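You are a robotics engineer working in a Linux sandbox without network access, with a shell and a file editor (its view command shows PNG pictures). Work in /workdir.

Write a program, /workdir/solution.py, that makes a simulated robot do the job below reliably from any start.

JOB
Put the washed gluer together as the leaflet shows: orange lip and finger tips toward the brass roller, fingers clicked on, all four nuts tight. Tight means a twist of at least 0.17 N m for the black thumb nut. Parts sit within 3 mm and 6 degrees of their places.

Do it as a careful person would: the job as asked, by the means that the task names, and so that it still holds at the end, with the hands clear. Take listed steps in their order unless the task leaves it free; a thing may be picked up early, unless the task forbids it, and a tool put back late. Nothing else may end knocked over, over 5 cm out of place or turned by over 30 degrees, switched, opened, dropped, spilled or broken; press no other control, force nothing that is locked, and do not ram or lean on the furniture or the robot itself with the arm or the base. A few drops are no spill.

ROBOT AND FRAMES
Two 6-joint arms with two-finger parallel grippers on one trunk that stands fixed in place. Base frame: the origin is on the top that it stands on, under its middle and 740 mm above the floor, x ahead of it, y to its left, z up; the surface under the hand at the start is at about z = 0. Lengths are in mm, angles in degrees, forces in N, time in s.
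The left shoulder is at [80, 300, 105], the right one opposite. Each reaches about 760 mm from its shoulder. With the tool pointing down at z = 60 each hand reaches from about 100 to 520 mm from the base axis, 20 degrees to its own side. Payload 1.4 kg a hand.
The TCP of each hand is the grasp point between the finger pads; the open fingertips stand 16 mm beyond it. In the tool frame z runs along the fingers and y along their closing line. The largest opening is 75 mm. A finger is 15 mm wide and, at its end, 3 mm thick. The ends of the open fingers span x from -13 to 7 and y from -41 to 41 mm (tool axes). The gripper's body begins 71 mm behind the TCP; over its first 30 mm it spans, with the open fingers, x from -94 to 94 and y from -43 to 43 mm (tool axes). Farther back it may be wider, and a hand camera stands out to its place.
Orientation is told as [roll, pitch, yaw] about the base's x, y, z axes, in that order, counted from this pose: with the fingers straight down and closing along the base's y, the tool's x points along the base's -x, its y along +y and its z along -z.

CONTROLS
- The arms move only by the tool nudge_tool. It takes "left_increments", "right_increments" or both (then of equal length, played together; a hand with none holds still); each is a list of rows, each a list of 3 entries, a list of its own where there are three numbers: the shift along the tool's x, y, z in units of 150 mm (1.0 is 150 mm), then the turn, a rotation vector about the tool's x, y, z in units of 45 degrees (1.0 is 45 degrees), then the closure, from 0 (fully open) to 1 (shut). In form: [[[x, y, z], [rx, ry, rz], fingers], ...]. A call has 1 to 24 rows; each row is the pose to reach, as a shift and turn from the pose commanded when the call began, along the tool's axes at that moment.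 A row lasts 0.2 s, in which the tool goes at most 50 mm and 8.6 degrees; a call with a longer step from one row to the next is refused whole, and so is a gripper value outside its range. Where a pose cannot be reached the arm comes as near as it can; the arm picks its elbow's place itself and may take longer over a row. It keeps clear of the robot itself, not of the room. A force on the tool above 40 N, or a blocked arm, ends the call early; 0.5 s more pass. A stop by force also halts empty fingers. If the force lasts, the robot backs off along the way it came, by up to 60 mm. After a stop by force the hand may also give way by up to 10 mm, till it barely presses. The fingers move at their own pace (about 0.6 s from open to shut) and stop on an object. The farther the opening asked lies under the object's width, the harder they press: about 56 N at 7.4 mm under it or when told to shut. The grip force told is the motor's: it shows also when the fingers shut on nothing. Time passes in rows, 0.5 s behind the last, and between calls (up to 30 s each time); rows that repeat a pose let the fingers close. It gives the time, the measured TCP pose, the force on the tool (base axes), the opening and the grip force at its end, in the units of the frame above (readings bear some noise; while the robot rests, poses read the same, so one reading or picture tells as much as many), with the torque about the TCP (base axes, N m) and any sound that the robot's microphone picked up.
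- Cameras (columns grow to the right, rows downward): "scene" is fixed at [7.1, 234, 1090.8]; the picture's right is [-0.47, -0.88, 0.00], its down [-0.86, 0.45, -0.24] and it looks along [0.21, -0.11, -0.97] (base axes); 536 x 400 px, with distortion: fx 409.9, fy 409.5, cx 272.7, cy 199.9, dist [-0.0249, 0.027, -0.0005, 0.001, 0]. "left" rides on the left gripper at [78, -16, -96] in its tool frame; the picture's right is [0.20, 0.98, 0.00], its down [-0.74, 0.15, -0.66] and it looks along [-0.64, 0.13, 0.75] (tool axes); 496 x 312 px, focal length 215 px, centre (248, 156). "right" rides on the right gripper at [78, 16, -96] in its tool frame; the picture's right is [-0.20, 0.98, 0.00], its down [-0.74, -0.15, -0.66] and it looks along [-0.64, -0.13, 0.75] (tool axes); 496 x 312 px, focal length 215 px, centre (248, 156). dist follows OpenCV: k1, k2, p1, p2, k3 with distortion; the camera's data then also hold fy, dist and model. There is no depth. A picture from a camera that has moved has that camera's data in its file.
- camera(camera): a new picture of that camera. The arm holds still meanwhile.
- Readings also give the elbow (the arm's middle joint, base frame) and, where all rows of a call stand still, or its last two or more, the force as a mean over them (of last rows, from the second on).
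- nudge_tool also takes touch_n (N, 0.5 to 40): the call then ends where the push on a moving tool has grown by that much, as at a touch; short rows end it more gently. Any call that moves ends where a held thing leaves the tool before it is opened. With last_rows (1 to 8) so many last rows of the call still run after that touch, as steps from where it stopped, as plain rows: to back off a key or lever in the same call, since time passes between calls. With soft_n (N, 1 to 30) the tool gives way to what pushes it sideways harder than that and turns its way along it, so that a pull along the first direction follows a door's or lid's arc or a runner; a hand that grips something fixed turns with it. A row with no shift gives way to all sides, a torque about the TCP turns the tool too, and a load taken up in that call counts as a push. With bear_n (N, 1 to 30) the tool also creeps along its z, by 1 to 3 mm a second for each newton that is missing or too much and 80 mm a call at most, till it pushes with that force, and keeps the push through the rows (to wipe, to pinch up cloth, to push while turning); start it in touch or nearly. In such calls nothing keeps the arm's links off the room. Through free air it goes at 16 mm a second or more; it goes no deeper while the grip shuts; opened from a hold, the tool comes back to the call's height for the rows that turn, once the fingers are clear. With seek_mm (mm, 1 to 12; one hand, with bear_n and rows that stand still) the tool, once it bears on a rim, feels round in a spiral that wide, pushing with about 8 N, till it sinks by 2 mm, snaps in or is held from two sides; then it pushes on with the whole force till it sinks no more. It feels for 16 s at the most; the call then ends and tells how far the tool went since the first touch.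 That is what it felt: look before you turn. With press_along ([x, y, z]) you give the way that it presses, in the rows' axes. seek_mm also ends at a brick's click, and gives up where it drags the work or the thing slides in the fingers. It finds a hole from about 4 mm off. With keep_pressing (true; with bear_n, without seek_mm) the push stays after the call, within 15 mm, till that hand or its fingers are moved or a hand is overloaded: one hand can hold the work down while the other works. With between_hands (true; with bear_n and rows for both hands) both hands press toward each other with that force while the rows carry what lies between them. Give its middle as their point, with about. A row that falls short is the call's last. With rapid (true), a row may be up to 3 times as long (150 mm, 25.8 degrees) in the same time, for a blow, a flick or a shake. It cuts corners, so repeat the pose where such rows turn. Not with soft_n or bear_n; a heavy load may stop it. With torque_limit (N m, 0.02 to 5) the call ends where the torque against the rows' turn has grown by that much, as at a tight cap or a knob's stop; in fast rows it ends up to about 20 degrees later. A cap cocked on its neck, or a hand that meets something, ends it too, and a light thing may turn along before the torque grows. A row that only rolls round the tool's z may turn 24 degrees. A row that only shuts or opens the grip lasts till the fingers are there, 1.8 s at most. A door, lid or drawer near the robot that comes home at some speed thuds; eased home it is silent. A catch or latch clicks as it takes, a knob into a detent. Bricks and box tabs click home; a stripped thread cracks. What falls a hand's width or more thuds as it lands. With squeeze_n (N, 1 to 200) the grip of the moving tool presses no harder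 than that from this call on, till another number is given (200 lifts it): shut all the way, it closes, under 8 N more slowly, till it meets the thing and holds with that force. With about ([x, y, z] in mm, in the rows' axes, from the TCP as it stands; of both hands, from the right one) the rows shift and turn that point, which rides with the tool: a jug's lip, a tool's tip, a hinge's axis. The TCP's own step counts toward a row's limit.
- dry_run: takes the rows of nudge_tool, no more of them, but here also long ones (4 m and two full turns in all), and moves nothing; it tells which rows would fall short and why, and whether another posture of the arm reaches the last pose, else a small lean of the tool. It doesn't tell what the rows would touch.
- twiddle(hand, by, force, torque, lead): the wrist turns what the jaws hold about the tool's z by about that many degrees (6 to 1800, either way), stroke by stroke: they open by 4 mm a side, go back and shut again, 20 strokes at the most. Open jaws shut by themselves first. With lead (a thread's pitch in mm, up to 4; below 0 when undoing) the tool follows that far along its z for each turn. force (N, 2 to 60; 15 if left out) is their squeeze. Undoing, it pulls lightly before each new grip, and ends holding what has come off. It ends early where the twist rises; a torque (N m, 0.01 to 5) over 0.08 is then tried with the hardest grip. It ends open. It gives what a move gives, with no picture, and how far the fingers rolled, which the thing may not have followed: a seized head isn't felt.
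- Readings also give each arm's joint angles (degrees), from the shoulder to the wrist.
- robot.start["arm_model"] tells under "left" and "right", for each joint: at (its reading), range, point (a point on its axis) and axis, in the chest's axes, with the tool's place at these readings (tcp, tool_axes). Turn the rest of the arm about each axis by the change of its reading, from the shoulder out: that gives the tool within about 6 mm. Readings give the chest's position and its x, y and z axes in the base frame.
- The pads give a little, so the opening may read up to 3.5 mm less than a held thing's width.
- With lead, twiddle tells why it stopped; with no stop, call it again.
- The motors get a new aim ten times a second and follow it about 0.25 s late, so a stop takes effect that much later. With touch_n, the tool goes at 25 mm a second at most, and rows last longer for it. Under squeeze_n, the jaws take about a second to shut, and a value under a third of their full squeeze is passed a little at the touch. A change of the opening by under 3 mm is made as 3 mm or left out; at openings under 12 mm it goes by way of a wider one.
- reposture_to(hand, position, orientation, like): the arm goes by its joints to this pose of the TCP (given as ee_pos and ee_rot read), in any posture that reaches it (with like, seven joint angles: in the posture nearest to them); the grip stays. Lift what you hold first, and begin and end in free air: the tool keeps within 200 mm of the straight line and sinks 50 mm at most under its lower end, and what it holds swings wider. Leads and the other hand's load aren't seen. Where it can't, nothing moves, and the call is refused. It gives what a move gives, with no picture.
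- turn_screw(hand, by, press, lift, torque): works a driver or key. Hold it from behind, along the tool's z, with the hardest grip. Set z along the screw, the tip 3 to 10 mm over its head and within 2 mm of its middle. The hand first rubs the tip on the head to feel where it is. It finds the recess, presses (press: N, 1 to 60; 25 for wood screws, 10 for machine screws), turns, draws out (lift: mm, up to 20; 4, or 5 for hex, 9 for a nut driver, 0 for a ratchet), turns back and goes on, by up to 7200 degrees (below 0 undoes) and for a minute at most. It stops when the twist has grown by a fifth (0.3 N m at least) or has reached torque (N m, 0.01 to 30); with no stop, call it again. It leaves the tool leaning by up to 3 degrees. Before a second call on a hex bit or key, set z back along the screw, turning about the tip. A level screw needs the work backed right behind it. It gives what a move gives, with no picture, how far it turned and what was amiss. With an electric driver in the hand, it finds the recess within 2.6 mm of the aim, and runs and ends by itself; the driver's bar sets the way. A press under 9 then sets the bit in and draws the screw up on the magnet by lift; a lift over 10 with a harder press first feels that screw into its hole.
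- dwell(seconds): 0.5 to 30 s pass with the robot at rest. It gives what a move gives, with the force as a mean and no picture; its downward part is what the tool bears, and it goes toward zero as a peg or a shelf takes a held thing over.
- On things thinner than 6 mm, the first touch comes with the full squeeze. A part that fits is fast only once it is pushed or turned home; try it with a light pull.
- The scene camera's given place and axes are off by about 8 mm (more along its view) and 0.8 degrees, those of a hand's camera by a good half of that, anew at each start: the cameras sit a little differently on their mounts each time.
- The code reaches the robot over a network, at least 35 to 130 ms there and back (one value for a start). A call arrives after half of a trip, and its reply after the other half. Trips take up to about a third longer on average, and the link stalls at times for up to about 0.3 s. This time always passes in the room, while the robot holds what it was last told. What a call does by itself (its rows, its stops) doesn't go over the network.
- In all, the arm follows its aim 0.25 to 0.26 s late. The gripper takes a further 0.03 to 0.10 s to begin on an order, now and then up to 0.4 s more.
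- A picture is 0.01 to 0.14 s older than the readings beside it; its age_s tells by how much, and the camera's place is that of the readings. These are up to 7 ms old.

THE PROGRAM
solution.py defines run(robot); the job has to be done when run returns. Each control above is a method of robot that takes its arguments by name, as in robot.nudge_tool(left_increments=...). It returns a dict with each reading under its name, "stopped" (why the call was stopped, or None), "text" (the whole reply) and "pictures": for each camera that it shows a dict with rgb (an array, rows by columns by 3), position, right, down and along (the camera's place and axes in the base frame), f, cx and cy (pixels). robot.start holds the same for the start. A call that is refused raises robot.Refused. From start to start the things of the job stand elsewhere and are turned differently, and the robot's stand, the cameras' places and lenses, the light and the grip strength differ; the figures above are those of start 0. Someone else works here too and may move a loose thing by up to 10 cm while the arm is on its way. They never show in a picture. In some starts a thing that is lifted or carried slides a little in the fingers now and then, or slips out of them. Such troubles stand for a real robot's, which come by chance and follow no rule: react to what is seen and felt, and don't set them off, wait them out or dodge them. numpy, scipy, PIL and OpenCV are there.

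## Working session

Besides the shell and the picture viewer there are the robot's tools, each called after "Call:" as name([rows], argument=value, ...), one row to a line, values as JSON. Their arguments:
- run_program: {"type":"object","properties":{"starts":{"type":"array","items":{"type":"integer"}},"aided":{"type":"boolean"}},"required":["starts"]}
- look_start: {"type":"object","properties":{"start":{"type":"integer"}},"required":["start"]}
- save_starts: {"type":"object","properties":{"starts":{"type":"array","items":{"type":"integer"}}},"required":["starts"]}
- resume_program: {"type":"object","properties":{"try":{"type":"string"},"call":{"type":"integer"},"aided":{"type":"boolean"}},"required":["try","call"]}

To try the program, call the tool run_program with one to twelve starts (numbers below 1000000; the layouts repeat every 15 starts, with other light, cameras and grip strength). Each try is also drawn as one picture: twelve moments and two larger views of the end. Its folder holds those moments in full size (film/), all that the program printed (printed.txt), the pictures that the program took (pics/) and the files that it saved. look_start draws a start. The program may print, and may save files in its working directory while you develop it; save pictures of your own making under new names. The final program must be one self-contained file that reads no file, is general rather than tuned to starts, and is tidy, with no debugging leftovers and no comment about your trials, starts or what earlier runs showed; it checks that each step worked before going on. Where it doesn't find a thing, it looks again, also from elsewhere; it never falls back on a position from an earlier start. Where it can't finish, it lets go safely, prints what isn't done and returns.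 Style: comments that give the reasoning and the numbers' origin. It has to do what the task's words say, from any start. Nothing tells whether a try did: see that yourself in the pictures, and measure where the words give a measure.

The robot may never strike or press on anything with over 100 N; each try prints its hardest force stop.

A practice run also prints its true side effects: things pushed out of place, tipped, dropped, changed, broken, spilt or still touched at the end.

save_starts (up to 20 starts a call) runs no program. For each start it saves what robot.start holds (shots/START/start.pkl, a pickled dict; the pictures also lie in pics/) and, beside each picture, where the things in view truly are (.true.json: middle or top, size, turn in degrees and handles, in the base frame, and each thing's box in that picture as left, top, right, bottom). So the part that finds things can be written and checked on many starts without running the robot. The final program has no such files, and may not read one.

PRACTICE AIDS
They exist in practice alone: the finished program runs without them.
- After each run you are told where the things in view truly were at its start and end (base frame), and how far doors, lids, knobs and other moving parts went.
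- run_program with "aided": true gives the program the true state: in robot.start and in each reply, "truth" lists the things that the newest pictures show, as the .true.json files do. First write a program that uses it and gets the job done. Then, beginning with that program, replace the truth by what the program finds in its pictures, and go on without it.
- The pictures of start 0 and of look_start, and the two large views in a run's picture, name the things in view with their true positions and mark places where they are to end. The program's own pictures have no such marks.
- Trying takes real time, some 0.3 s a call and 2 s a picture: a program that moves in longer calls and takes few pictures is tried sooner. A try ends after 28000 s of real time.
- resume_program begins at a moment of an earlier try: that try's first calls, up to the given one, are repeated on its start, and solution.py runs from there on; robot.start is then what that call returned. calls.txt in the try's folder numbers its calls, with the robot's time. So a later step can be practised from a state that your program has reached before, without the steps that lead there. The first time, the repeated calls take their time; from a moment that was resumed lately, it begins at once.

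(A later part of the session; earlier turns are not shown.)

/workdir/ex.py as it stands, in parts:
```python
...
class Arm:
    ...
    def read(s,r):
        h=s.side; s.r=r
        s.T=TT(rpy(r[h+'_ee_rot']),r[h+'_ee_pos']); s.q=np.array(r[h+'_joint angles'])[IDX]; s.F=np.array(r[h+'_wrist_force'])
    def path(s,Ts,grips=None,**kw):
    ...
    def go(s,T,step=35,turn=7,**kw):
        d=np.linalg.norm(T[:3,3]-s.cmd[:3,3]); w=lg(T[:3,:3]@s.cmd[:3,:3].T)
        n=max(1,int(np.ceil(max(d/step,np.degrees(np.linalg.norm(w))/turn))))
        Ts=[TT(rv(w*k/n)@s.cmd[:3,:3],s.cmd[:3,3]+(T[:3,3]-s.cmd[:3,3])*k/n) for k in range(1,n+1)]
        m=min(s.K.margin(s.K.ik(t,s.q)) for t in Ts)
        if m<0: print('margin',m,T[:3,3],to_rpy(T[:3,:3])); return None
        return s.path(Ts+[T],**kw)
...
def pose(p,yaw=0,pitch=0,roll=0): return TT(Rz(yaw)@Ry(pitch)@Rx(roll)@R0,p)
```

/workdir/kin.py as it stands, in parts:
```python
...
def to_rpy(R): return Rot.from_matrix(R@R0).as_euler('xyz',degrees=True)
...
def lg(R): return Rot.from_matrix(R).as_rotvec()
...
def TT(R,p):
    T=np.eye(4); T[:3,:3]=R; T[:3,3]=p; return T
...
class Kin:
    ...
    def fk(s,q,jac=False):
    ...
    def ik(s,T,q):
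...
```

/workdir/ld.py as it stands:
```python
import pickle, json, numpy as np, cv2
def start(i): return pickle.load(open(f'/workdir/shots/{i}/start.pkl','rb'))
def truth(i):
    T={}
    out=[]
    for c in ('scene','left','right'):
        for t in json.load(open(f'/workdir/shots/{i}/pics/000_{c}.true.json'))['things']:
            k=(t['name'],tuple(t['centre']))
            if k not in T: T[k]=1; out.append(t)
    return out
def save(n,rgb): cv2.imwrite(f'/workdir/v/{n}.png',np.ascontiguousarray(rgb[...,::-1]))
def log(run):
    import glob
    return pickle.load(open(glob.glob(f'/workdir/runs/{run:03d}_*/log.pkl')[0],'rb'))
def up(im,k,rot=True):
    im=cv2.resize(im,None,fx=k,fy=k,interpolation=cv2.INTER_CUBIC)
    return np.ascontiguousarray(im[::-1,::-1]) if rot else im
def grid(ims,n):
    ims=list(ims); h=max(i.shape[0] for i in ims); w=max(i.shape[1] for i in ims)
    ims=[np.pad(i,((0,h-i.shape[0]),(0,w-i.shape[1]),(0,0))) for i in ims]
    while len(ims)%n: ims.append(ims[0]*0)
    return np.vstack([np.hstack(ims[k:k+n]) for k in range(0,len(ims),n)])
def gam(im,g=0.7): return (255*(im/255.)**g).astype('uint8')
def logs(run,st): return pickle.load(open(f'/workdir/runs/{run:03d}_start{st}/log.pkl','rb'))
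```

```bash
cd /workdir && cat > t6.py <<'EOF'
from ld import *
import kin
np.set_printoptions(precision=2,suppress=True,linewidth=190)
L=logs(8,4)
for l in L:
    if l['tag'] in('init','up','repo'): print(l['tag'],l['side'],l['qc']-l['q'],l['F'])
tri=[l for l in L if l['tag'] in('tri','dwell','step','step2') and l['side']=='left'][:64]
q0=tri[0]['qc']
for i,l in enumerate(tri):
    if i<20 or i%4==0 or i>44: print(l['tag'],(l['qc']-q0)[0].round(2),l['qc']-l['q'],l['F'])
for l in L:
    if l['tag'] in('press','touch','after','bear'): print(l['tag'],l['cmd'][:3,3],l['T'][:3,3],kin.to_rpy(l['T'][:3,:3]),l['F'],l['qc']-l['q'])
EOF
python3 t6.py; cat runs/008_start4/out.txt | cut -c1-400 | grep -v '^left'
```

```text
init left [-0.33 -0.41 -0.93  0.45  0.21 -0.43] [-1.1 -0.4  0.2]
up left [-0.41 -0.85 -0.2  -0.24  0.21 -0.69] [1.8 0.5 0.8]
repo left [-0.15 -0.55  0.06 -0.3   0.11 -0.34] [-1.3 -0.7 -0.9]
init right [-0.35 -1.29  0.17 -0.68  0.41 -0.45] [-0.6  0.1  0.2]
up right [-0.21 -1.92  1.1  -1.46  0.58 -0.32] [ 0.6 -0.7 -2. ]
repo right [-0.04 -0.4   0.26 -0.15  0.23 -0.23] [ 1.6 -0.2  1.4]
tri 0.0 [-0.17 -0.57  0.08 -0.3   0.1  -0.36] [-0.2 -0.7 -0.5]
tri 0.15 [ 0.05 -0.28  0.07  0.06  0.27 -0.14] [ 0.2 -0.6  0.6]
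tri 0.3 [-0.02 -0.15  0.15  0.2   0.11 -0.01] [1.8 0.2 2.2]
tri 0.45 [ 0.27 -0.    0.03  0.12  0.4   0.17] [ 0.4 -0.4  1. ]
tri 0.6 [0.19 0.09 0.15 0.14 0.04 0.29] [3.7 0.6 2.9]
tri 0.75 [0.25 0.21 0.01 0.32 0.31 0.44] [0.8 0.  0.8]
tri 0.9 [ 0.25  0.15  0.15 -0.02  0.34  0.44] [-0.4  0.4  1. ]
tri 1.05 [-0.03  0.3   0.18  0.13  0.   -0.01] [2.3 1.5 1.1]
tri 1.2 [0.09 0.08 0.2  0.07 0.18 0.1 ] [-0.5 -0.2 -1.5]
tri 1.35 [ 0.13  0.09 -0.02 -0.08  0.27  0.23] [-1.9  0.8 -1.8]
tri 1.5 [ 0.2   0.3  -0.12  0.17  0.4   0.31] [3.9 0.4 2.5]
tri 1.35 [ 0.    0.06 -0.05 -0.13  0.24  0.11] [-1.2  1.  -1.7]
tri 1.2 [ 0.06 -0.11 -0.1  -0.14  0.23  0.16] [-1.1  0.5 -0.4]
tri 1.05 [-0.04 -0.18 -0.19 -0.14  0.06 -0.03] [-2.5 -0.3 -1.4]
tri 0.9 [-0.12 -0.13 -0.33 -0.09 -0.12 -0.21] [ 0.4 -0.7  1.5]
tri 0.75 [-0.21 -0.26 -0.17 -0.18 -0.28 -0.3 ] [ 0.  -0.4 -1.4]
tri 0.6 [-0.42 -0.43  0.02 -0.34 -0.46 -0.49] [ 0.   0.4 -0.4]
tri 0.45 [-0.15 -0.41 -0.03 -0.24 -0.13 -0.33] [ 4.7 -0.4  2.7]
tri 0.3 [-0.08 -0.4  -0.12 -0.4  -0.29 -0.17] [ 4.4 -0.2  2.2]
tri 0.15 [-0.15  0.03 -0.25  0.05 -0.36 -0.23] [ 3.2 -0.2  2. ]
tri -0.0 [-0.26 -0.07 -0.28 -0.07 -0.51 -0.34] [-1.  -0.3 -1.4]
tri -0.6 [-0.32 -0.12 -0.43  0.15 -0.44 -0.33] [-0.1  0.2 -3.3]
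tri -1.2 [-0.25 -0.22 -0.53 -0.13 -0.35 -0.38] [ 0.   0.1 -0.5]
tri -1.2 [ 0.05  0.05 -0.24  0.01  0.13  0.08] [-2.7 -0.1 -3. ]
tri -0.6 [ 0.3   0.34 -0.25  0.32  0.27  0.26] [0.4 0.1 1.3]
tri -0.0 [0.2  0.24 0.11 0.16 0.25 0.19] [ 0.  -0.4  0.6]
tri 0.6 [ 0.29  0.44 -0.41  0.56  0.4   0.48] [0.6 1.1 0.5]
dwell 0.6 [ 0.29  0.44 -0.41  0.56  0.37  0.39] [ 0.9  0.8 -0.3]
dwell 0.6 [ 0.29  0.45 -0.44  0.58  0.4   0.48] [0.5 0.5 0.2]
dwell 0.6 [ 0.27  0.47 -0.48  0.6   0.4   0.47] [ 0.8 -1.1  0.7]
step 2.0 [0.16 0.06 0.18 0.36 0.38 0.46] [-0.6  0.6 -0.4]
step2 2.0 [0.21 0.07 0.21 0.34 0.47 0.41] [-0.3 -0.7 -0.3]
step -0.0 [ 0.11 -0.46 -0.42  0.18 -0.01 -0.09] [-3.1 -1.2 -3.2]
step2 -0.0 [ 0.07 -0.49 -0.37  0.15 -0.09 -0.04] [ 0.4 -0.4 -1.1]
step -2.0 [ 0.07  0.01 -0.55  0.05 -0.08 -0.06] [-0.8 -1.8 -2.8]
step2 -2.0 [ 0.07 -0.1  -0.46 -0.03 -0.08 -0.06] [ 0.3 -0.5 -1.1]
step -0.0 [0.26 0.41 0.01 0.29 0.4  0.34] [-3.1  1.1 -2.6]
step2 -0.0 [ 0.29  0.4  -0.02  0.34  0.38  0.28] [ 1.  -0.1  0.2]
step 1.0 [ 0.21  0.3  -0.01  0.07  0.15  0.22] [0.5 0.5 0.6]
step2 1.0 [0.27 0.3  0.02 0.05 0.26 0.27] [-0.5  0.7 -0.2]
step -0.0 [-0.33 -0.41 -0.29 -0.32 -0.48 -0.04] [-0.6 -0.3 -1.2]
step2 -0.0 [-0.31 -0.41 -0.32 -0.29 -0.47 -0.02] [ 0.2 -0.4 -0.4]
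step -1.0 [-0.13 -0.03 -0.13 -0.12 -0.21 -0.07] [ 5.7 -0.7  3.7]
step2 -1.0 [-0.05 -0.05 -0.14 -0.1  -0.18  0.  ] [ 1.6 -1.   0.9]
step -0.0 [0.26 0.33 0.3  0.18 0.3  0.06] [-1.6  0.5  0.3]
step2 -0.0 [0.26 0.35 0.3  0.15 0.3  0.06] [-0.5  0.1  0. ]
press [ 215. -300.   36.] [ 215.5 -299.6   44.4] [0.1 0.1 0.3] [1.5 1.3 0.3] [-0.1   0.47  1.65 -2.21  0.1   0.2 ]
press [ 215. -300.   34.] [ 215.5 -299.6   44.4] [0.1 0.1 0.3] [2.  0.7 0.8] [-0.1   0.65  2.   -2.74  0.1   0.2 ]
press [ 215. -300.   32.] [ 215.5 -299.6   44.3] [0.1 0.1 0.3] [1.9 0.6 1.4] [-0.1   0.82  2.32 -3.25  0.1   0.2 ]
press [ 215. -300.   30.] [ 215.4 -299.6   44.3] [0.1 0.1 0.3] [1.3 0.7 0.4] [-0.1   1.04  2.65 -3.79  0.1   0.2 ]
press [ 215. -300.   28.] [ 215.4 -299.6   44.3] [0.1 0.1 0.3] [ 1.2 -0.3  1.8] [-0.1   1.23  2.99 -4.32  0.1   0.2 ]
press [ 215. -300.   26.] [ 215.4 -299.6   44.3] [0.1 0.1 0.3] [ 1.  -0.2  0.5] [-0.1   1.43  3.33 -4.86  0.1   0.2 ]
press [ 215. -300.   24.] [ 215.4 -299.6   44.3] [0.1 0.1 0.3] [1.2 0.3 0.7] [-0.1   1.64  3.66 -5.4   0.1   0.2 ]
press [ 215. -300.   22.] [ 215.4 -299.6   44.3] [0.1 0.1 0.3] [ 0.8 -0.1  0.8] [-0.1   1.85  3.99 -5.94  0.1   0.2 ]
press [ 215. -300.   20.] [ 215.3 -299.6   44.3] [0.1 0.1 0.3] [1.1 0.8 0.5] [-0.1   2.09  4.31 -6.49  0.1   0.2 ]
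press [ 215. -300.   18.] [ 215.3 -299.6   44.3] [0.1 0.1 0.3] [ 0.6 -0.1  1.2] [-0.1   2.31  4.63 -7.04  0.1   0.2 ]
press [ 215. -300.   16.] [ 215.3 -299.6   44.2] [0.1 0.1 0.3] [ 1.6 -0.4 -0.1] [-0.1   2.53  4.94 -7.57  0.1   0.2 ]
press [ 215. -300.   14.] [ 215.3 -299.6   44.2] [0.1 0.1 0.3] [1.  0.4 0.1] [-0.1   2.76  5.26 -8.12  0.1   0.2 ]
press [ 215. -300.   12.] [ 215.4 -299.6   44.2] [0.1 0.1 0.3] [ 0.5 -0.4  0.6] [-0.1   2.98  5.59 -8.67  0.1   0.2 ]
press [ 215. -300.   10.] [ 215.4 -299.6   44.2] [0.1 0.1 0.3] [0.9 0.4 0.1] [-0.1   3.22  5.91 -9.23  0.1   0.2 ]
press [ 215. -300.    8.] [ 215.4 -299.6   44.2] [0.1 0.1 0.3] [ 0.6  0.7 -0.7] [-0.1   3.47  6.22 -9.79  0.1   0.2 ]
press [ 215. -300.    6.] [ 215.4 -299.6   44.2] [0.1 0.1 0.3] [ 0.4 -0.2  0.5] [ -0.1    3.73   6.53 -10.35   0.1    0.2 ]
press [ 215. -300.    4.] [ 215.4 -299.6   44.2] [0.1 0.1 0.3] [ 1.5  0.6 -0.1] [ -0.1    3.99   6.83 -10.92   0.1    0.2 ]
press [ 215. -300.    2.] [ 215.3 -299.6   44.2] [0.1 0.1 0.3] [0.4 0.5 0.6] [ -0.1    4.28   7.12 -11.5    0.1    0.2 ]
press [ 215. -300.    2.] [ 215.3 -299.6   44.2] [0.1 0.1 0.3] [1.3 0.1 0.7] [ -0.1    4.28   7.12 -11.5    0.1    0.2 ]
press [ 215. -300.    5.] [ 213.8 -300.3   45.2] [0.1 0.3 0.2] [-0.6  0.7 -1.1] [  0.13   4.1    6.7  -11.1    0.1    0.33]
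press [ 215. -300.    8.] [ 215.1 -299.9   47.7] [0.1 0.  0.2] [ 0.   0.5 -1.8] [  0.01   3.91   6.74 -10.66   0.1    0.21]
press [ 215. -300.   11.] [ 214.3 -299.4   50.8] [0.1 0.1 0.3] [ 0.5  0.6 -0.9] [ -0.16   3.85   6.76 -10.71   0.1    0.14]
press [ 215. -300.   14.] [ 215.  -299.5   53.9] [0.1 0.1 0.3] [-0.7 -0.2 -2. ] [ -0.13   3.53   6.99 -10.62   0.1    0.17]
press [ 215. -300.   17.] [ 214.7 -299.8   56.4] [0.1 0.2 0.2] [-1.3  0.1 -2.2] [ -0.02   3.31   6.98 -10.49   0.1    0.18]
press [ 215. -300.   20.] [ 214.5 -299.8   59.8] [0.1 0.  0.3] [ 0.5  0.  -0.8] [ -0.04   3.45   6.98 -10.43   0.1    0.26]
press [ 215. -300.   23.] [ 215.1 -299.6   63.1] [0.1 0.1 0.3] [ 0.7 -0.6 -0.9] [ -0.1    3.06   7.28 -10.45   0.1    0.2 ]
press [ 215. -300.   26.] [ 215.1 -299.3   65.5] [0.1 0.2 0.4] [ 0.5 -0.9 -1.7] [ -0.21   2.78   7.3  -10.28   0.1    0.19]
press [ 215. -300.   29.] [ 214.2 -299.8   68.4] [0.1 0.1 0.3] [-0.7 -0.3 -2.1] [ -0.04   2.95   7.15 -10.2    0.1    0.26]
press [ 215. -300.   32.] [ 215.1 -299.8   71.8] [0.1 0.1 0.3] [ 0.6  0.2 -0.8] [ -0.04   2.61   7.46 -10.17   0.1    0.26]
press [ 215. -300.   35.] [ 214.8 -299.7   74.7] [0.1 0.2 0.3] [ 0.9 -0.7 -0.9] [ -0.07   2.43   7.52 -10.15   0.1    0.23]
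touch [ 215. -300.    1.] [ 215.6 -299.3   45.3] [ 0.1 -0.3  0.2] [ 0.4 -0.4  1.4] [ -0.16   4.86   7.27 -11.83   0.1    0.04]
after [ 215.6 -299.3   45.3] [ 215.6 -299.6   45.3] [ 0.1 -0.3  0.2] [-0.1  0.4  0.9] [ 0.09  0.   -0.   -0.    0.    0.09]
after [ 215.58 -299.31   49.3 ] [ 214.3 -299.8   45.7] [0.1 0.1 0.2] [-1.4 -0.4 -1. ] [ 0.14 -0.38 -0.64  0.63 -0.    0.14]
after [ 215.56 -299.31   53.3 ] [ 214.  -300.2   49.9] [0.1 0.2 0.2] [-0.7  0.7 -2.5] [ 0.25 -0.39 -0.61  0.5  -0.    0.25]
after [ 215.54 -299.32   57.3 ] [ 214.3 -299.4   54.2] [0.1 0.2 0.3] [-1.7  0.2 -1.9] [-0.   -0.43 -0.5   0.43 -0.    0.1 ]
bear [ 215.54 -299.32   57.3 ] [ 215.6 -299.5   44.6] [ 0.1 -0.3  0.2] [-0.6  1.5 -1. ] [ 0.05 -0.89 -2.34  3.24  0.    0.05]
after [ 215.6 -299.5   44.6] [ 215.6 -299.5   44.6] [ 0.1 -0.3  0.2] [-0.3  0.1  0.5] [0. 0. 0. 0. 0. 0.]
after [ 215.58 -299.51   48.6 ] [ 213.7 -300.3   45.3] [0.1 0.2 0.2] [-0.1  0.5 -1.3] [ 0.23 -0.33 -0.63  0.46 -0.    0.23]
after [ 215.56 -299.51   52.6 ] [ 214.5 -300.1   48.5] [0.1 0.1 0.3] [ 0.5 -0.3 -2.1] [ 0.15 -0.46 -0.7   0.76 -0.    0.25]
after [ 215.54 -299.52   56.6 ] [ 214.7 -299.5   52.1] [0.1 0.1 0.3] [-1.2 -1.2 -1.4] [-0.03 -0.52 -0.75  0.87 -0.    0.07]
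clock: 2.2
right_ee_pos: [398.3
clock: 147.7
right_ee_pos: [38
clock: 320.4
right_ee_pos: [215.6, -299.3, 45.3]
right_ee_rot: [0.1, -0.3, 0.2]
right_wrist_force: [0.4, -0.4, 1.4]
right_torque: [0.01, 0.01, 0.02]
right_opening: 0.0
right_finger_force: 34.9
right_joint angles: [0.2, -13.6, 0.0, 134.8, 58.5, 89.9, 0.0]
right_elbow: [17.8, -300.0, 362.1]
right joints allow a turn about the tool's z of: [130.0, 0.0]
chest position: [-0.0, 0.2, 105.1]
chest axes: [[1.0, 0.0, 0.0], [0.0, 1.0, 0.0], [0.0, 0.0, 1.0]]
clock: 325.1
right_ee_pos: [215.6, -299.5, 44.6]
right_ee_rot: [0.1, -0.3, 0.2]
right_wrist_force: [-0.6, 1.5, -1.0]
right_mean force: [0.19, 0.21, 2.43]
right_torque: [-0.02, 0.03, -0.03]
right_opening: 0.0
right_finger_force: 34.8
right_joint angles: [0.1, -13.6, 0.0, 135.0, 58.3, 89.9, -0.2]
right_elbow: [18.1, -300.0, 362.0]
right hand out of reach, approached as far as the arm can: row 4 (row 4: the arm would meet the robot's body; short by 0.0 mm and 0.0 degrees)
right joints allow a turn about the tool's z of: [130.0, 0.0]
chest position: [-0.0, 0.2, 105.1]
chest axes: [[1.0, 0.0, 0.0], [0.0, 1.0, 0.0], [0.0, 0.0, 1.0]]
right hand would fall short: row 2 (row 2: joint 4 at its end (1 is at the shoulder); short by 484.0 mm and 0.0 degrees; no clear posture reaches the last pose from here)
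```

```bash
cd /workdir && cat > solution.py <<'EOF'
import sys; sys.path.insert(0,'/workdir')
from ex import *
np.set_printoptions(precision=2,suppress=True,linewidth=170)
def run(robot):
    log=[]; out=open('out.txt','w'); rng=np.random.default_rng(0)
    L=Arm(robot,'left',log); R=Arm(robot,'right',log)
    def rec(A,tag,**k):
        log.append(dict(tag=tag,side=A.side,qc=A.K.ik(A.cmd,A.q),q=A.K.ik(A.T,A.q),qr=A.q,Tq=A.K.fk(A.q),F=A.F,M=A.r[A.side+'_torque'],T=A.T,cmd=A.cmd,t=A.r['clock'],**k))
    for A,s in ((L,1),(R,-1)):
        A.go(pose([380,s*290,170],0,-20))
        r=robot.reposture_to(hand=A.side,position=list(A.cmd[:3,3]),orientation=list(to_rpy(A.cmd[:3,:3]))); A.read(r); rec(A,'repo')
    A=L; s=1
    A.go(pose([350,60,150],-70,-15,10)); q0=A.K.ik(A.cmd,A.q); fk=A.K.fk
    for d in np.r_[np.arange(0,1.51,.1),np.arange(1.4,-.51,-.1)]:
        A.path([fk(q0+d)]); rec(A,'tri')
    for name,seq in dict(ramp=[-1.2,-1.2,-.8,-.4,0],jump=[-1.2,-1.2,-1.2,0],d1=[1,-.85,.7,-.6,.5,-.4,.3,0],d2=[.8,.8,-.6,-.6,.45,.45,-.3,-.3,0],d3=[.7,-.7,.6,-.6,.5,-.5,.45,-.45,.4,-.4,.35,-.35,.3,-.3,0]).items():
        for k in range(12):
            q1=q0+rng.uniform(-.4,.4,6)
            A.path([fk(q1+d*np.array([1,1,-1,1,1,1])) for d in seq]); rec(A,name)
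    for amp in (.3,.4,.5,.6,.7):
        for k in range(8):
            q1=(A.K.ik(A.T,A.q)+A.q)/2; A.path([fk(q1)]); rec(A,'pre',amp=amp)
            sg=(1 if k%4<2 else -1)*np.array([1,1,-1,1,1,1])
            A.path([fk(q1+amp*sg),fk(q1)]); rec(A,'pulse',amp=amp,sg=sg)
    A.go(pose([330,280,170],0,-10))
    # press on the table with the right hand
    A=R; A.grip=1
    A.go(pose([230,-30,140],60,0)); 
    x,y=260,-15
    A.go(pose([x,y,36],60,0))
    for z in np.r_[np.arange(34,-5,-2),np.arange(-2,33,3)]:
        r=A.path([pose([x,y,z],60,0)]); rec(A,'press')
    r=A.path([pose([x,y,z],60,0) for z in np.arange(30,0,-3)],touch_n=6); rec(A,'touch'); print(r['text'],file=out)
    A.cmd=A.T.copy()
    for k in range(5): A.path([A.cmd@TT(np.eye(3),[0,0,-4*(k>0)])]); rec(A,'after')
    r=A.path([A.cmd]*12,bear_n=8); rec(A,'bear'); print(r['text'],file=out)
    A.cmd=A.T.copy()
    for k in range(5): A.path([A.cmd@TT(np.eye(3),[0,0,-4*(k>0)])]); rec(A,'after')
    A.go(pose([x,y,100],60,0))
    pickle.dump(log,open('log.pkl','wb'))
EOF
```

```text
(no output)
```

Call:
run_program(starts=[4])

```text
start 4: the program ran to its end; ended at 295 s after 229 calls; force stops 0; side effects: none; picture: runs/009_start4/film.png
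truly, at the start (base frame, mm): nylon bearing middle [379.0, -282.0, 16.0], turned -79.0 degrees; red cheek cap middle [294.0, 482.0, 5.0], turned -75.0 degrees; bronze bearing middle [211.0, 504.0, 15.0], turned -67.0 degrees; nylon bearing middle [485.0, -356.0, 16.0], turned -68.0 degrees; red cheek cap middle [283.0, -390.0, 5.0], turned -108.0 degrees; steel glue pan middle [213.0, 280.0, 12.0], turned -98.0 degrees; brass glue roller middle [324.0, 315.0, 25.0], turned -90.0 degrees; black rubber roller middle [396.0, 315.0, 25.0], turned -90.0 degrees; orange wiper bar middle [291.0, -208.0, 8.0], turned -91.0 degrees; peg bar middle [453.0, -208.0, 11.0], turned -92.0 degrees; steel feed plate middle [106.0, -103.0, 7.0], turned -85.0 degrees; black thumb nut middle [166.0, 96.0, 7.0], turned -105.0 degrees; black thumb nut middle [224.0, 163.0, 7.0], turned -93.0 degrees; black thumb nut middle [186.0, 45.0, 7.0], turned -118.0 degrees; black thumb nut middle [214.0, -57.0, 7.0], turned -74.0 degrees; brass stripper finger middle [476.0, 19.0, 7.0], turned 17.0 degrees
truly, at the end (base frame, mm): bronze bearing middle [253.0, 399.0, 15.0], turned -99.0 degrees; nylon bearing middle [379.0, -282.0, 16.0], turned -79.0 degrees; red cheek cap middle [294.0, 482.0, 5.0], turned -75.0 degrees; bronze bearing middle [211.0, 504.0, 15.0], turned -67.0 degrees; nylon bearing middle [485.0, -356.0, 16.0], turned -68.0 degrees; red cheek cap middle [283.0, -390.0, 5.0], turned -108.0 degrees; steel glue pan middle [213.0, 280.0, 12.0], turned -98.0 degrees; brass glue roller middle [324.0, 315.0, 25.0], turned -90.0 degrees; black rubber roller middle [396.0, 315.0, 25.0], turned -90.0 degrees; orange wiper bar middle [291.0, -208.0, 8.0], turned -91.0 degrees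; peg bar middle [453.0, -208.0, 11.0], turned -92.0 degrees; steel feed plate middle [106.0, -103.0, 7.0], turned -85.0 degrees; black thumb nut middle [166.0, 96.0, 7.0], turned -105.0 degrees; black thumb nut middle [224.0, 163.0, 7.0], turned -93.0 degrees; black thumb nut middle [186.0, 45.0, 7.0], turned -118.0 degrees; black thumb nut middle [214.0, -57.0, 7.0], turned -74.0 degrees
   ! stopped in row 4 (right hand): the force on the tool changed by as much as was asked; the commanded pose now lies on the row's line, as far along as the tool got
stopped stopped in row 4 (right hand): the force on the tool changed by as much as was asked; the commanded pose now lies on the row's line, as far along as the tool got
```

```bash
cd /workdir && cat > t6.py <<'EOF'
from ld import *
import kin
np.set_printoptions(precision=2,suppress=True,linewidth=190)
L=logs(9,4)
d=np.array([np.r_[l['T'][:3,3]-l['Tq'][:3,3],np.degrees(kin.lg(l['T'][:3,:3]@l['Tq'][:3,:3].T))] for l in L if l['side']=='left'])
print('pose - FK(joints)',d.mean(0),d.std(0)); print('IK - joints',np.std([l['q']-l['qr'] for l in L if l['side']=='left'],0))
tri=[l for l in L if l['tag']=='tri']; q0=tri[0]['qc']
for l in tri: print((l['qc']-q0)[0].round(2),l['qr']-q0,l['q']-q0)
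for n in('ramp','jump','d1','d2','d3'):
    e=np.array([(l['qr']+l['q'])/2-l['qc'] for l in L if l['tag']==n]); p=np.array([(l['T']+l['Tq'])[:3,3]/2-l['cmd'][:3,3] for l in L if l['tag']==n]); print(n,e.mean(0),e.std(0),p.mean(0),p.std(0))
for amp in (.3,.4,.5,.6,.7):
    e=np.array([((b['qr']+b['q'])-(a['qr']+a['q']))/2*b['sg'] for a,b in zip(L,L[1:]) if b['tag']=='pulse' and b['amp']==amp]); print(amp,e.mean(0),e.std(0))
for l in L:
    if l['tag'] in('press','touch','after','bear'): print(l['tag'],l['cmd'][2,3].round(1),l['T'][:3,3],kin.to_rpy(l['T'][:3,:3]),l['F'],l['qc']-l['qr'])
EOF
python3 t6.py; grep -v '^left\|^chest' runs/009_start4/out.txt | tail -11 | cut -c1-300
```

```text
pose - FK(joints) [ 0.02 -0.02  0.01 -0.   -0.    0.01] [0.21 0.22 0.26 0.05 0.05 0.05]
IK - joints [0.03 0.05 0.07 0.06 0.04 0.05]
0.0 [ 0.14 -0.62  0.58 -0.35  0.09  0.5 ] [ 0.08 -0.57  0.58 -0.3   0.11  0.49]
0.1 [ 0.14 -0.22  0.48 -0.15  0.09  0.3 ] [ 0.15 -0.16  0.38 -0.11  0.15  0.32]
0.2 [ 0.14 -0.22  0.48 -0.15  0.09  0.3 ] [ 0.07 -0.23  0.5  -0.26  0.08  0.26]
0.3 [ 0.14 -0.02  0.48  0.05  0.09  0.4 ] [ 0.17 -0.01  0.45  0.02  0.13  0.4 ]
0.4 [0.24 0.08 0.48 0.25 0.09 0.4 ] [0.26 0.13 0.37 0.33 0.1  0.45]
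0.5 [0.24 0.08 0.48 0.25 0.09 0.4 ] [0.31 0.1  0.41 0.26 0.21 0.5 ]
0.6 [0.54 0.48 0.28 0.75 0.49 0.5 ] [0.54 0.47 0.34 0.64 0.44 0.54]
0.7 [0.54 0.68 0.38 0.75 0.39 0.6 ] [0.56 0.68 0.32 0.81 0.39 0.52]
0.8 [0.84 0.68 0.78 0.75 0.69 0.8 ] [0.82 0.75 0.69 0.83 0.67 0.71]
0.9 [0.94 0.78 0.88 0.85 0.89 0.7 ] [0.94 0.75 0.89 0.86 0.89 0.69]
1.0 [1.04 0.88 0.68 1.25 0.79 0.8 ] [1.03 0.96 0.61 1.33 0.77 0.75]
1.1 [1.04 0.88 1.18 1.05 0.79 0.8 ] [0.99 0.9  1.22 1.   0.77 0.8 ]
1.2 [1.14 1.18 0.98 1.35 1.09 1.2 ] [1.14 1.21 1.01 1.29 1.05 1.19]
1.3 [1.24 1.18 1.18 1.35 1.19 1.3 ] [1.21 1.24 1.16 1.38 1.19 1.22]
1.4 [1.24 1.18 1.38 1.35 1.39 1.3 ] [1.27 1.27 1.26 1.38 1.37 1.26]
1.5 [1.34 1.58 1.28 1.65 1.39 1.3 ] [1.4  1.55 1.28 1.63 1.43 1.35]
1.4 [1.34 1.48 1.28 1.65 1.39 1.3 ] [1.37 1.56 1.25 1.65 1.4  1.22]
1.3 [1.24 1.38 1.28 1.25 1.39 1.3 ] [1.22 1.52 1.22 1.31 1.34 1.31]
1.2 [1.24 1.48 1.28 1.25 1.39 1.2 ] [1.23 1.56 1.2  1.29 1.32 1.22]
1.1 [1.34 1.38 1.28 1.25 1.39 1.3 ] [1.3  1.47 1.19 1.26 1.38 1.29]
1.0 [1.24 1.48 0.78 1.35 1.39 1.3 ] [1.26 1.41 0.81 1.27 1.39 1.29]
0.9 [1.14 1.38 0.88 1.05 1.39 1.3 ] [1.15 1.36 0.79 1.09 1.38 1.2 ]
0.8 [0.94 0.78 1.18 0.55 0.99 1.2 ] [1.   0.8  1.14 0.59 1.04 1.24]
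0.7 [0.94 0.88 1.18 0.65 1.09 1.2 ] [0.98 0.79 1.19 0.54 1.03 1.21]
0.6 [0.94 0.78 1.08 0.55 1.09 0.7 ] [0.89 0.7  1.18 0.44 1.04 0.75]
0.5 [0.84 0.48 0.98 0.35 0.79 0.8 ] [0.79 0.47 1.01 0.39 0.81 0.71]
0.4 [0.64 0.48 0.78 0.45 0.79 0.7 ] [0.61 0.47 0.85 0.32 0.8  0.65]
0.3 [0.44 0.48 0.28 0.55 0.59 0.6 ] [0.44 0.48 0.23 0.58 0.58 0.54]
0.2 [0.34 0.38 0.18 0.15 0.49 0.1 ] [0.28 0.41 0.11 0.25 0.52 0.05]
0.1 [0.24 0.38 0.18 0.25 0.39 0.1 ] [0.23 0.41 0.19 0.21 0.45 0.1 ]
0.0 [0.14 0.28 0.28 0.05 0.19 0.1 ] [0.09 0.33 0.16 0.1  0.22 0.11]
-0.1 [ 0.04  0.18  0.28 -0.15  0.29 -0.  ] [ 0.    0.15  0.29 -0.13  0.29  0.04]
-0.2 [-0.16 -0.12  0.18 -0.35 -0.01  0.1 ] [-0.17 -0.1   0.28 -0.39  0.01  0.05]
-0.3 [-0.36 -0.12 -0.22 -0.25 -0.01 -0.1 ] [-0.32 -0.09 -0.16 -0.33  0.02 -0.05]
-0.4 [-0.26 -0.12 -0.22 -0.35 -0.01 -0.4 ] [-0.33 -0.1  -0.24 -0.39 -0.06 -0.42]
-0.5 [-0.46 -0.52 -0.22 -0.55 -0.31 -0.5 ] [-0.48 -0.5  -0.21 -0.6  -0.28 -0.48]
ramp [-0.13 -0.33  0.2  -0.19 -0.23 -0.21] [0.07 0.18 0.22 0.19 0.09 0.14] [0.13 0.34 1.14] [0.32 0.41 0.39]
jump [-0.24 -0.37  0.31 -0.23 -0.17 -0.33] [0.1  0.12 0.2  0.17 0.11 0.13] [0.56 1.24 0.87] [0.43 0.51 0.45]
d1 [-0.    0.04 -0.06  0.16 -0.03  0.06] [0.04 0.1  0.15 0.14 0.1  0.1 ] [-0.38  0.21 -0.05] [0.28 0.35 0.3 ]
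d2 [-0.01 -0.08  0.14 -0.04 -0.06 -0.06] [0.09 0.09 0.16 0.12 0.08 0.11] [-0.34  0.2  -0.16] [0.47 0.51 0.55]
d3 [-0.05 -0.04  0.05  0.02 -0.08 -0.04] [0.1  0.13 0.16 0.14 0.1  0.11] [-0.12  0.3  -0.  ] [0.47 0.65 0.54]
0.3 [-0.02  0.01  0.01  0.02  0.01 -0.01] [0.1  0.03 0.1  0.06 0.07 0.04]
0.4 [0.03 0.03 0.09 0.08 0.09 0.01] [0.06 0.04 0.07 0.09 0.14 0.06]
0.5 [0.12 0.09 0.18 0.14 0.17 0.07] [0.08 0.09 0.1  0.06 0.1  0.06]
0.6 [ 0.09  0.01 -0.02  0.04  0.17  0.07] [0.07 0.07 0.06 0.09 0.1  0.06]
0.7 [0.05 0.02 0.03 0.08 0.08 0.06] [0.08 0.12 0.13 0.17 0.13 0.14]
press 34.0 [258.3 -14.9  36.7] [-0.2 -0.3 59.9] [-2.8 -4.6 -0.6] [-0.29  0.58 -0.22 -0.16 -0.2  -0.39]
press 32.0 [259.2 -14.4  36.2] [-0.2 -0.5 59.8] [-0.9 -0.1  1.5] [-0.19  0.69 -0.02 -0.17 -0.2  -0.39]
press 30.0 [259.8 -15.1  33.9] [-0.2 -0.5 59.8] [-0.5  1.7  2.7] [-0.09  0.71 -0.13 -0.08 -0.2  -0.19]
press 28.0 [259.9 -14.8  31. ] [-0.2 -0.3 59.8] [-0.2  0.4  3. ] [-0.09  0.42  0.06 -0.19 -0.2  -0.29]
press 26.0 [260.  -14.8  31.1] [-0.2 -0.3 59.8] [-0.1  2.1  3.4] [-0.09  0.54  0.35 -0.59 -0.2  -0.29]
press 24.0 [260.  -14.8  30.9] [-0.2 -0.3 59.8] [1.7 2.7 5. ] [-0.09  0.67  0.63 -1.   -0.2  -0.29]
press 22.0 [260.  -14.8  30.8] [-0.2 -0.3 59.8] [1.  2.3 5.4] [-0.09  0.79  0.91 -1.41 -0.2  -0.29]
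press 20.0 [259.9 -14.7  30.6] [-0.2 -0.3 59.8] [1.8 3.7 7.4] [-0.09  0.92  1.19 -1.71 -0.2  -0.29]
press 18.0 [259.9 -14.7  30.7] [-0.2 -0.3 59.8] [2.4 3.5 7.8] [-0.09  1.05  1.46 -2.12 -0.2  -0.29]
press 16.0 [259.9 -14.7  30.5] [-0.2 -0.3 59.8] [ 2.2  4.6 10.7] [-0.09  1.19  1.73 -2.52 -0.2  -0.29]
press 14.0 [259.9 -14.3  30.2] [-0.2 -0.3 59.8] [2.8 3.  9.9] [-0.09  1.33  1.89 -2.82 -0.2  -0.29]
press 12.0 [259.8 -14.2  30.1] [-0.2 -0.3 59.8] [ 2.6  4.2 11.8] [-0.19  1.47  2.15 -3.22 -0.2  -0.29]
press 10.0 [259.8 -14.2  30.1] [-0.2 -0.4 59.8] [ 3.   5.9 11.9] [-0.19  1.61  2.41 -3.62 -0.2  -0.29]
press 8.0 [260.  -14.4  30. ] [-0.2 -0.7 59.8] [ 1.9  4.2 13.1] [-0.09  2.06  2.26 -3.62 -0.2  -0.29]
press 6.0 [259.7 -14.3  29.8] [-0.3 -1.  59.8] [ 1.9  2.6 15. ] [-0.19  2.5   2.01 -3.52 -0.2  -0.29]
press 4.0 [259.8 -14.4  29.8] [-0.3 -1.  59.8] [ 1.3  3.4 14.1] [-0.19  2.66  2.26 -3.92 -0.2  -0.29]
press 2.0 [259.7 -14.5  29.8] [-0.3 -1.  59.8] [ 0.9  3.  15.5] [-0.09  2.81  2.5  -4.31 -0.2  -0.29]
press 0.0 [259.7 -14.5  29.7] [-0.3 -1.  59.8] [ 1.   3.6 17.5] [-0.09  2.97  2.74 -4.61 -0.2  -0.29]
press -2.0 [259.5 -14.5  29.7] [-0.3 -1.2 59.8] [ 2.   3.4 17.5] [-0.19  3.23  2.67 -4.8  -0.2  -0.29]
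press -4.0 [259.5 -14.4  29.6] [-0.3 -1.2 59.9] [ 1.5  3.8 17.7] [-0.19  3.39  2.91 -5.2  -0.2  -0.29]
press -2.0 [259.4 -14.4  29.7] [-0.3 -1.2 59.9] [ 0.   2.1 17. ] [-0.19  3.23  2.67 -4.8  -0.2  -0.29]
press 1.0 [259.6 -14.6  29.9] [-0.3 -1.2 59.9] [-0.1  1.7 15.2] [-0.09  3.09  2.32 -4.21 -0.2  -0.29]
press 4.0 [259.7 -14.6  30.1] [-0.3 -1.2 59.9] [-1.3  1.4 13.3] [-0.09  2.86  2.06 -3.62 -0.2  -0.29]
press 7.0 [259.6 -14.6  30.3] [-0.3 -1.2 59.9] [-0.4  1.  10.7] [-0.09  2.63  1.69 -3.12 -0.2  -0.29]
press 10.0 [259.7 -14.5  30.3] [-0.3 -1.2 59.9] [-0.3  0.9  9.7] [-0.09  2.41  1.31 -2.52 -0.2  -0.29]
press 13.0 [259.8 -14.6  30.5] [-0.3 -1.2 59.9] [-1.2  0.1  5.6] [-0.09  2.2   0.92 -1.92 -0.2  -0.29]
press 16.0 [259.7 -14.6  30.5] [-0.3 -1.2 59.9] [-1.4 -0.4  5.6] [-0.09  1.99  0.53 -1.32 -0.2  -0.29]
press 19.0 [259.7 -14.5  30.6] [-0.3 -0.9 59.9] [-2.  -1.4  5. ] [-0.09  1.59  0.53 -1.11 -0.2  -0.29]
press 22.0 [259.8 -14.6  30.8] [-0.3 -0.9 59.9] [-1.6 -0.2  3.9] [-0.09  1.39  0.11 -0.51 -0.2  -0.19]
press 25.0 [259.8 -14.8  31.1] [-0.3 -0.9 59.9] [-2.3 -2.3  0.9] [-0.09  1.2  -0.31  0.   -0.2  -0.19]
press 28.0 [259.7 -15.   31.6] [-0.2 -0.8 59.9] [-1.2 -1.9  0.7] [-0.09  1.02 -0.64  0.41 -0.2  -0.19]
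press 31.0 [260.9 -15.1  31.9] [-0.2 -0.5 59.8] [-1.5 -1.4 -0.8] [ 0.01  0.45 -0.38  0.43 -0.2  -0.09]
touch 3.0 [260.4 -14.3  31.5] [-0.3 -0.5 59.9] [-0.4  0.7  0.7] [-0.09  2.23  3.38 -5.11 -0.2  -0.29]
after 31.5 [260.  -15.4  31.3] [-0.2  0.  59.8] [-2.  -1.1 -0.8] [ 0.12 -0.2   0.15 -0.47  0.06  0.02]
after 35.5 [260.6 -15.2  34.4] [-0.2  0.  59.8] [1.7 3.5 0.9] [ 0.12 -0.33  0.16 -0.25  0.06  0.02]
after 39.5 [260.8 -14.2  38. ] [-0.2  0.  59.9] [3.5 4.8 0.5] [ 0.12 -0.55  0.46 -0.33  0.06  0.03]
after 43.5 [259.6 -15.2  40.3] [-0.2  0.3 59.9] [-1.1 -0.5 -2.3] [ 0.02 -0.75  0.24 -0.3   0.06  0.03]
after 47.5 [260.2 -15.5  42.3] [-0.2  0.6 59.8] [-0.7 -0.9 -0.5] [ 0.13 -1.05  0.1  -0.17  0.06  0.03]
bear 47.5 [260.9 -14.1  30.6] [-0.2 -0.3 59.8] [1.6 2.2 7. ] [ 0.13 -1.15 -2.2   3.23  0.06  0.03]
after 30.6 [260.9 -14.1  30.6] [-0.2 -0.4 59.8] [1.4 2.7 7.2] [ 0.03  0.05 -0.03  0.07 -0.02  0.03]
after 34.6 [260.8 -14.1  30.7] [-0.2 -0.3 59.8] [-1.  -1.4  3.6] [ 0.03 -0.18 -0.62  0.79 -0.02  0.03]
after 38.6 [260.7 -14.3  31. ] [-0.2 -0.3 59.9] [-0.9 -1.6  2.1] [ 0.03 -0.4  -1.23  1.61 -0.02  0.03]
after 42.6 [260.7 -15.   31.6] [-0.2 -0.1 59.8] [-0.6 -0.7 -0.1] [ 0.03 -0.6  -1.75  2.14 -0.02  0.04]
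after 46.6 [261.1 -14.3  34.1] [-0.2 -0.1 59.8] [-0.6 -0.4  0.2] [ 0.03 -0.8  -1.79  2.37 -0.02  0.04]
clock: 289.9
right_ee_pos: [260.9, -14.1, 30.6]
right_ee_rot: [-0.2, -0.3, 59.8]
right_wrist_force: [1.6, 2.2, 7.0]
right_mean force: [0.79, 1.57, 5.39]
right_torque: [-0.07, 0.01, 0.02]
right_opening: 0.0
right_finger_force: 34.5
right_joint angles: [55.5, 29.0, 0.0, 89.6, 61.0, 90.2, -4.3]
right_elbow: [143.9, -178.2, 336.1]
right joints allow a turn about the tool's z of: [120.0, -110.0]
```

```bash
cd /workdir && cat > t6.py <<'EOF'
from ld import *
import kin
np.set_printoptions(precision=2,suppress=True,linewidth=190)
L=[l for l in logs(9,4) if l['tag']=='press']; K=kin.Kin(start(4)['arm_model']['right'])
e=np.radians([l['qc']-l['q'] for l in L]); tau=np.array([K.fk(l['q'],True)[1].T@np.r_[-l['F']/1000,-np.array(l['M'])] for l in L])
for j in range(6):
    A=np.c_[e[:,j],e[:,j]*0+1]; c=np.linalg.lstsq(A,tau[:,j],rcond=None)[0]; print(j,c,(A@c-tau[:,j]).std().round(3),np.degrees(e[:,j].std()).round(2))
print(np.c_[np.degrees(e[::3,1:4]),tau[::3,1:4]])
L=[l for l in logs(9,4) if l['side']=='left' and l['tag']!='repo']; K=kin.Kin(start(4)['arm_model']['left'])
e=np.radians([l['qc']-l['q'] for l in L]); tau=np.array([K.fk(l['q'],True)[1].T@np.r_[-l['F']/1000,-np.array(l['M'])] for l in L])
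for j in range(6):
    A=np.c_[e[:,j],e[:,j]*0+1]; c=np.linalg.lstsq(A,tau[:,j],rcond=None)[0]; print(j,c,(A@c-tau[:,j]).std().round(3),np.degrees(e[:,j].std()).round(2))
for st in (4,7):
  for side in('left','right'):
    e=np.array([l['qc']-l['q'] for l in logs(8,st) if l['side']==side and l['tag']=='tri']); print(st,side,e[:45].mean(0),e[45:].mean(0),e[:45].std(0))
EOF
python3 t6.py
```

```text
0 [12.49 -0.19] 0.177 0.06
1 [97.18 -0.08] 1.114 0.96
2 [91.92  0.09] 0.484 1.08
3 [-5.36 -0.27] 0.453 1.71
4 [-27.07  -0.07] 0.083 0.03
5 [-14.83  -0.11] 0.037 0.06
[[ 0.63 -0.28 -0.04 -0.52 -1.7  -1.23]
 [ 0.45  0.08 -0.21  1.07  0.74 -0.01]
 [ 0.79  0.92 -1.4   1.86  1.74  0.26]
 [ 1.17  1.7  -2.55  3.76  3.56  0.62]
 [ 1.58  2.41 -3.58  4.24  4.24  0.91]
 [ 2.62  2.29 -3.89  4.73  3.79  0.13]
 [ 3.33  2.66 -4.77  5.87  4.62  0.1 ]
 [ 3.11  2.32 -4.21  4.94  3.37 -0.42]
 [ 2.42  1.32 -2.52  3.12  2.05 -0.35]
 [ 1.53  0.55 -1.17  1.52  0.36 -0.7 ]
 [ 1.02 -0.56  0.36  0.12 -0.49 -0.51]]
0 [29.61  0.02] 0.231 0.12
1 [-12.93  -0.1 ] 0.403 0.19
2 [57.35 -0.13] 0.872 0.21
3 [-30.56  -0.1 ] 0.602 0.17
4 [-5.74  0.01] 0.094 0.17
5 [ 1.16 -0.  ] 0.063 0.16
4 left [ 0.02 -0.   -0.13  0.05  0.05  0.04] [-0.02 -0.02  0.    0.04 -0.   -0.02] [0.21 0.24 0.19 0.2  0.29 0.27]
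4 right [-0.03  0.01 -0.12  0.05  0.02 -0.02] [ 0.   -0.   -0.01 -0.03 -0.01 -0.02] [0.16 0.26 0.22 0.22 0.19 0.22]
7 left [-0.01 -0.02 -0.08  0.04 -0.02 -0.  ] [ 0.06 -0.03 -0.01  0.03  0.04  0.05] [0.18 0.21 0.16 0.23 0.21 0.21]
7 right [ 0.08 -0.09  0.1  -0.05  0.04  0.07] [ 0.   -0.1   0.06 -0.06  0.05 -0.04] [0.18 0.27 0.18 0.22 0.24 0.21]
```

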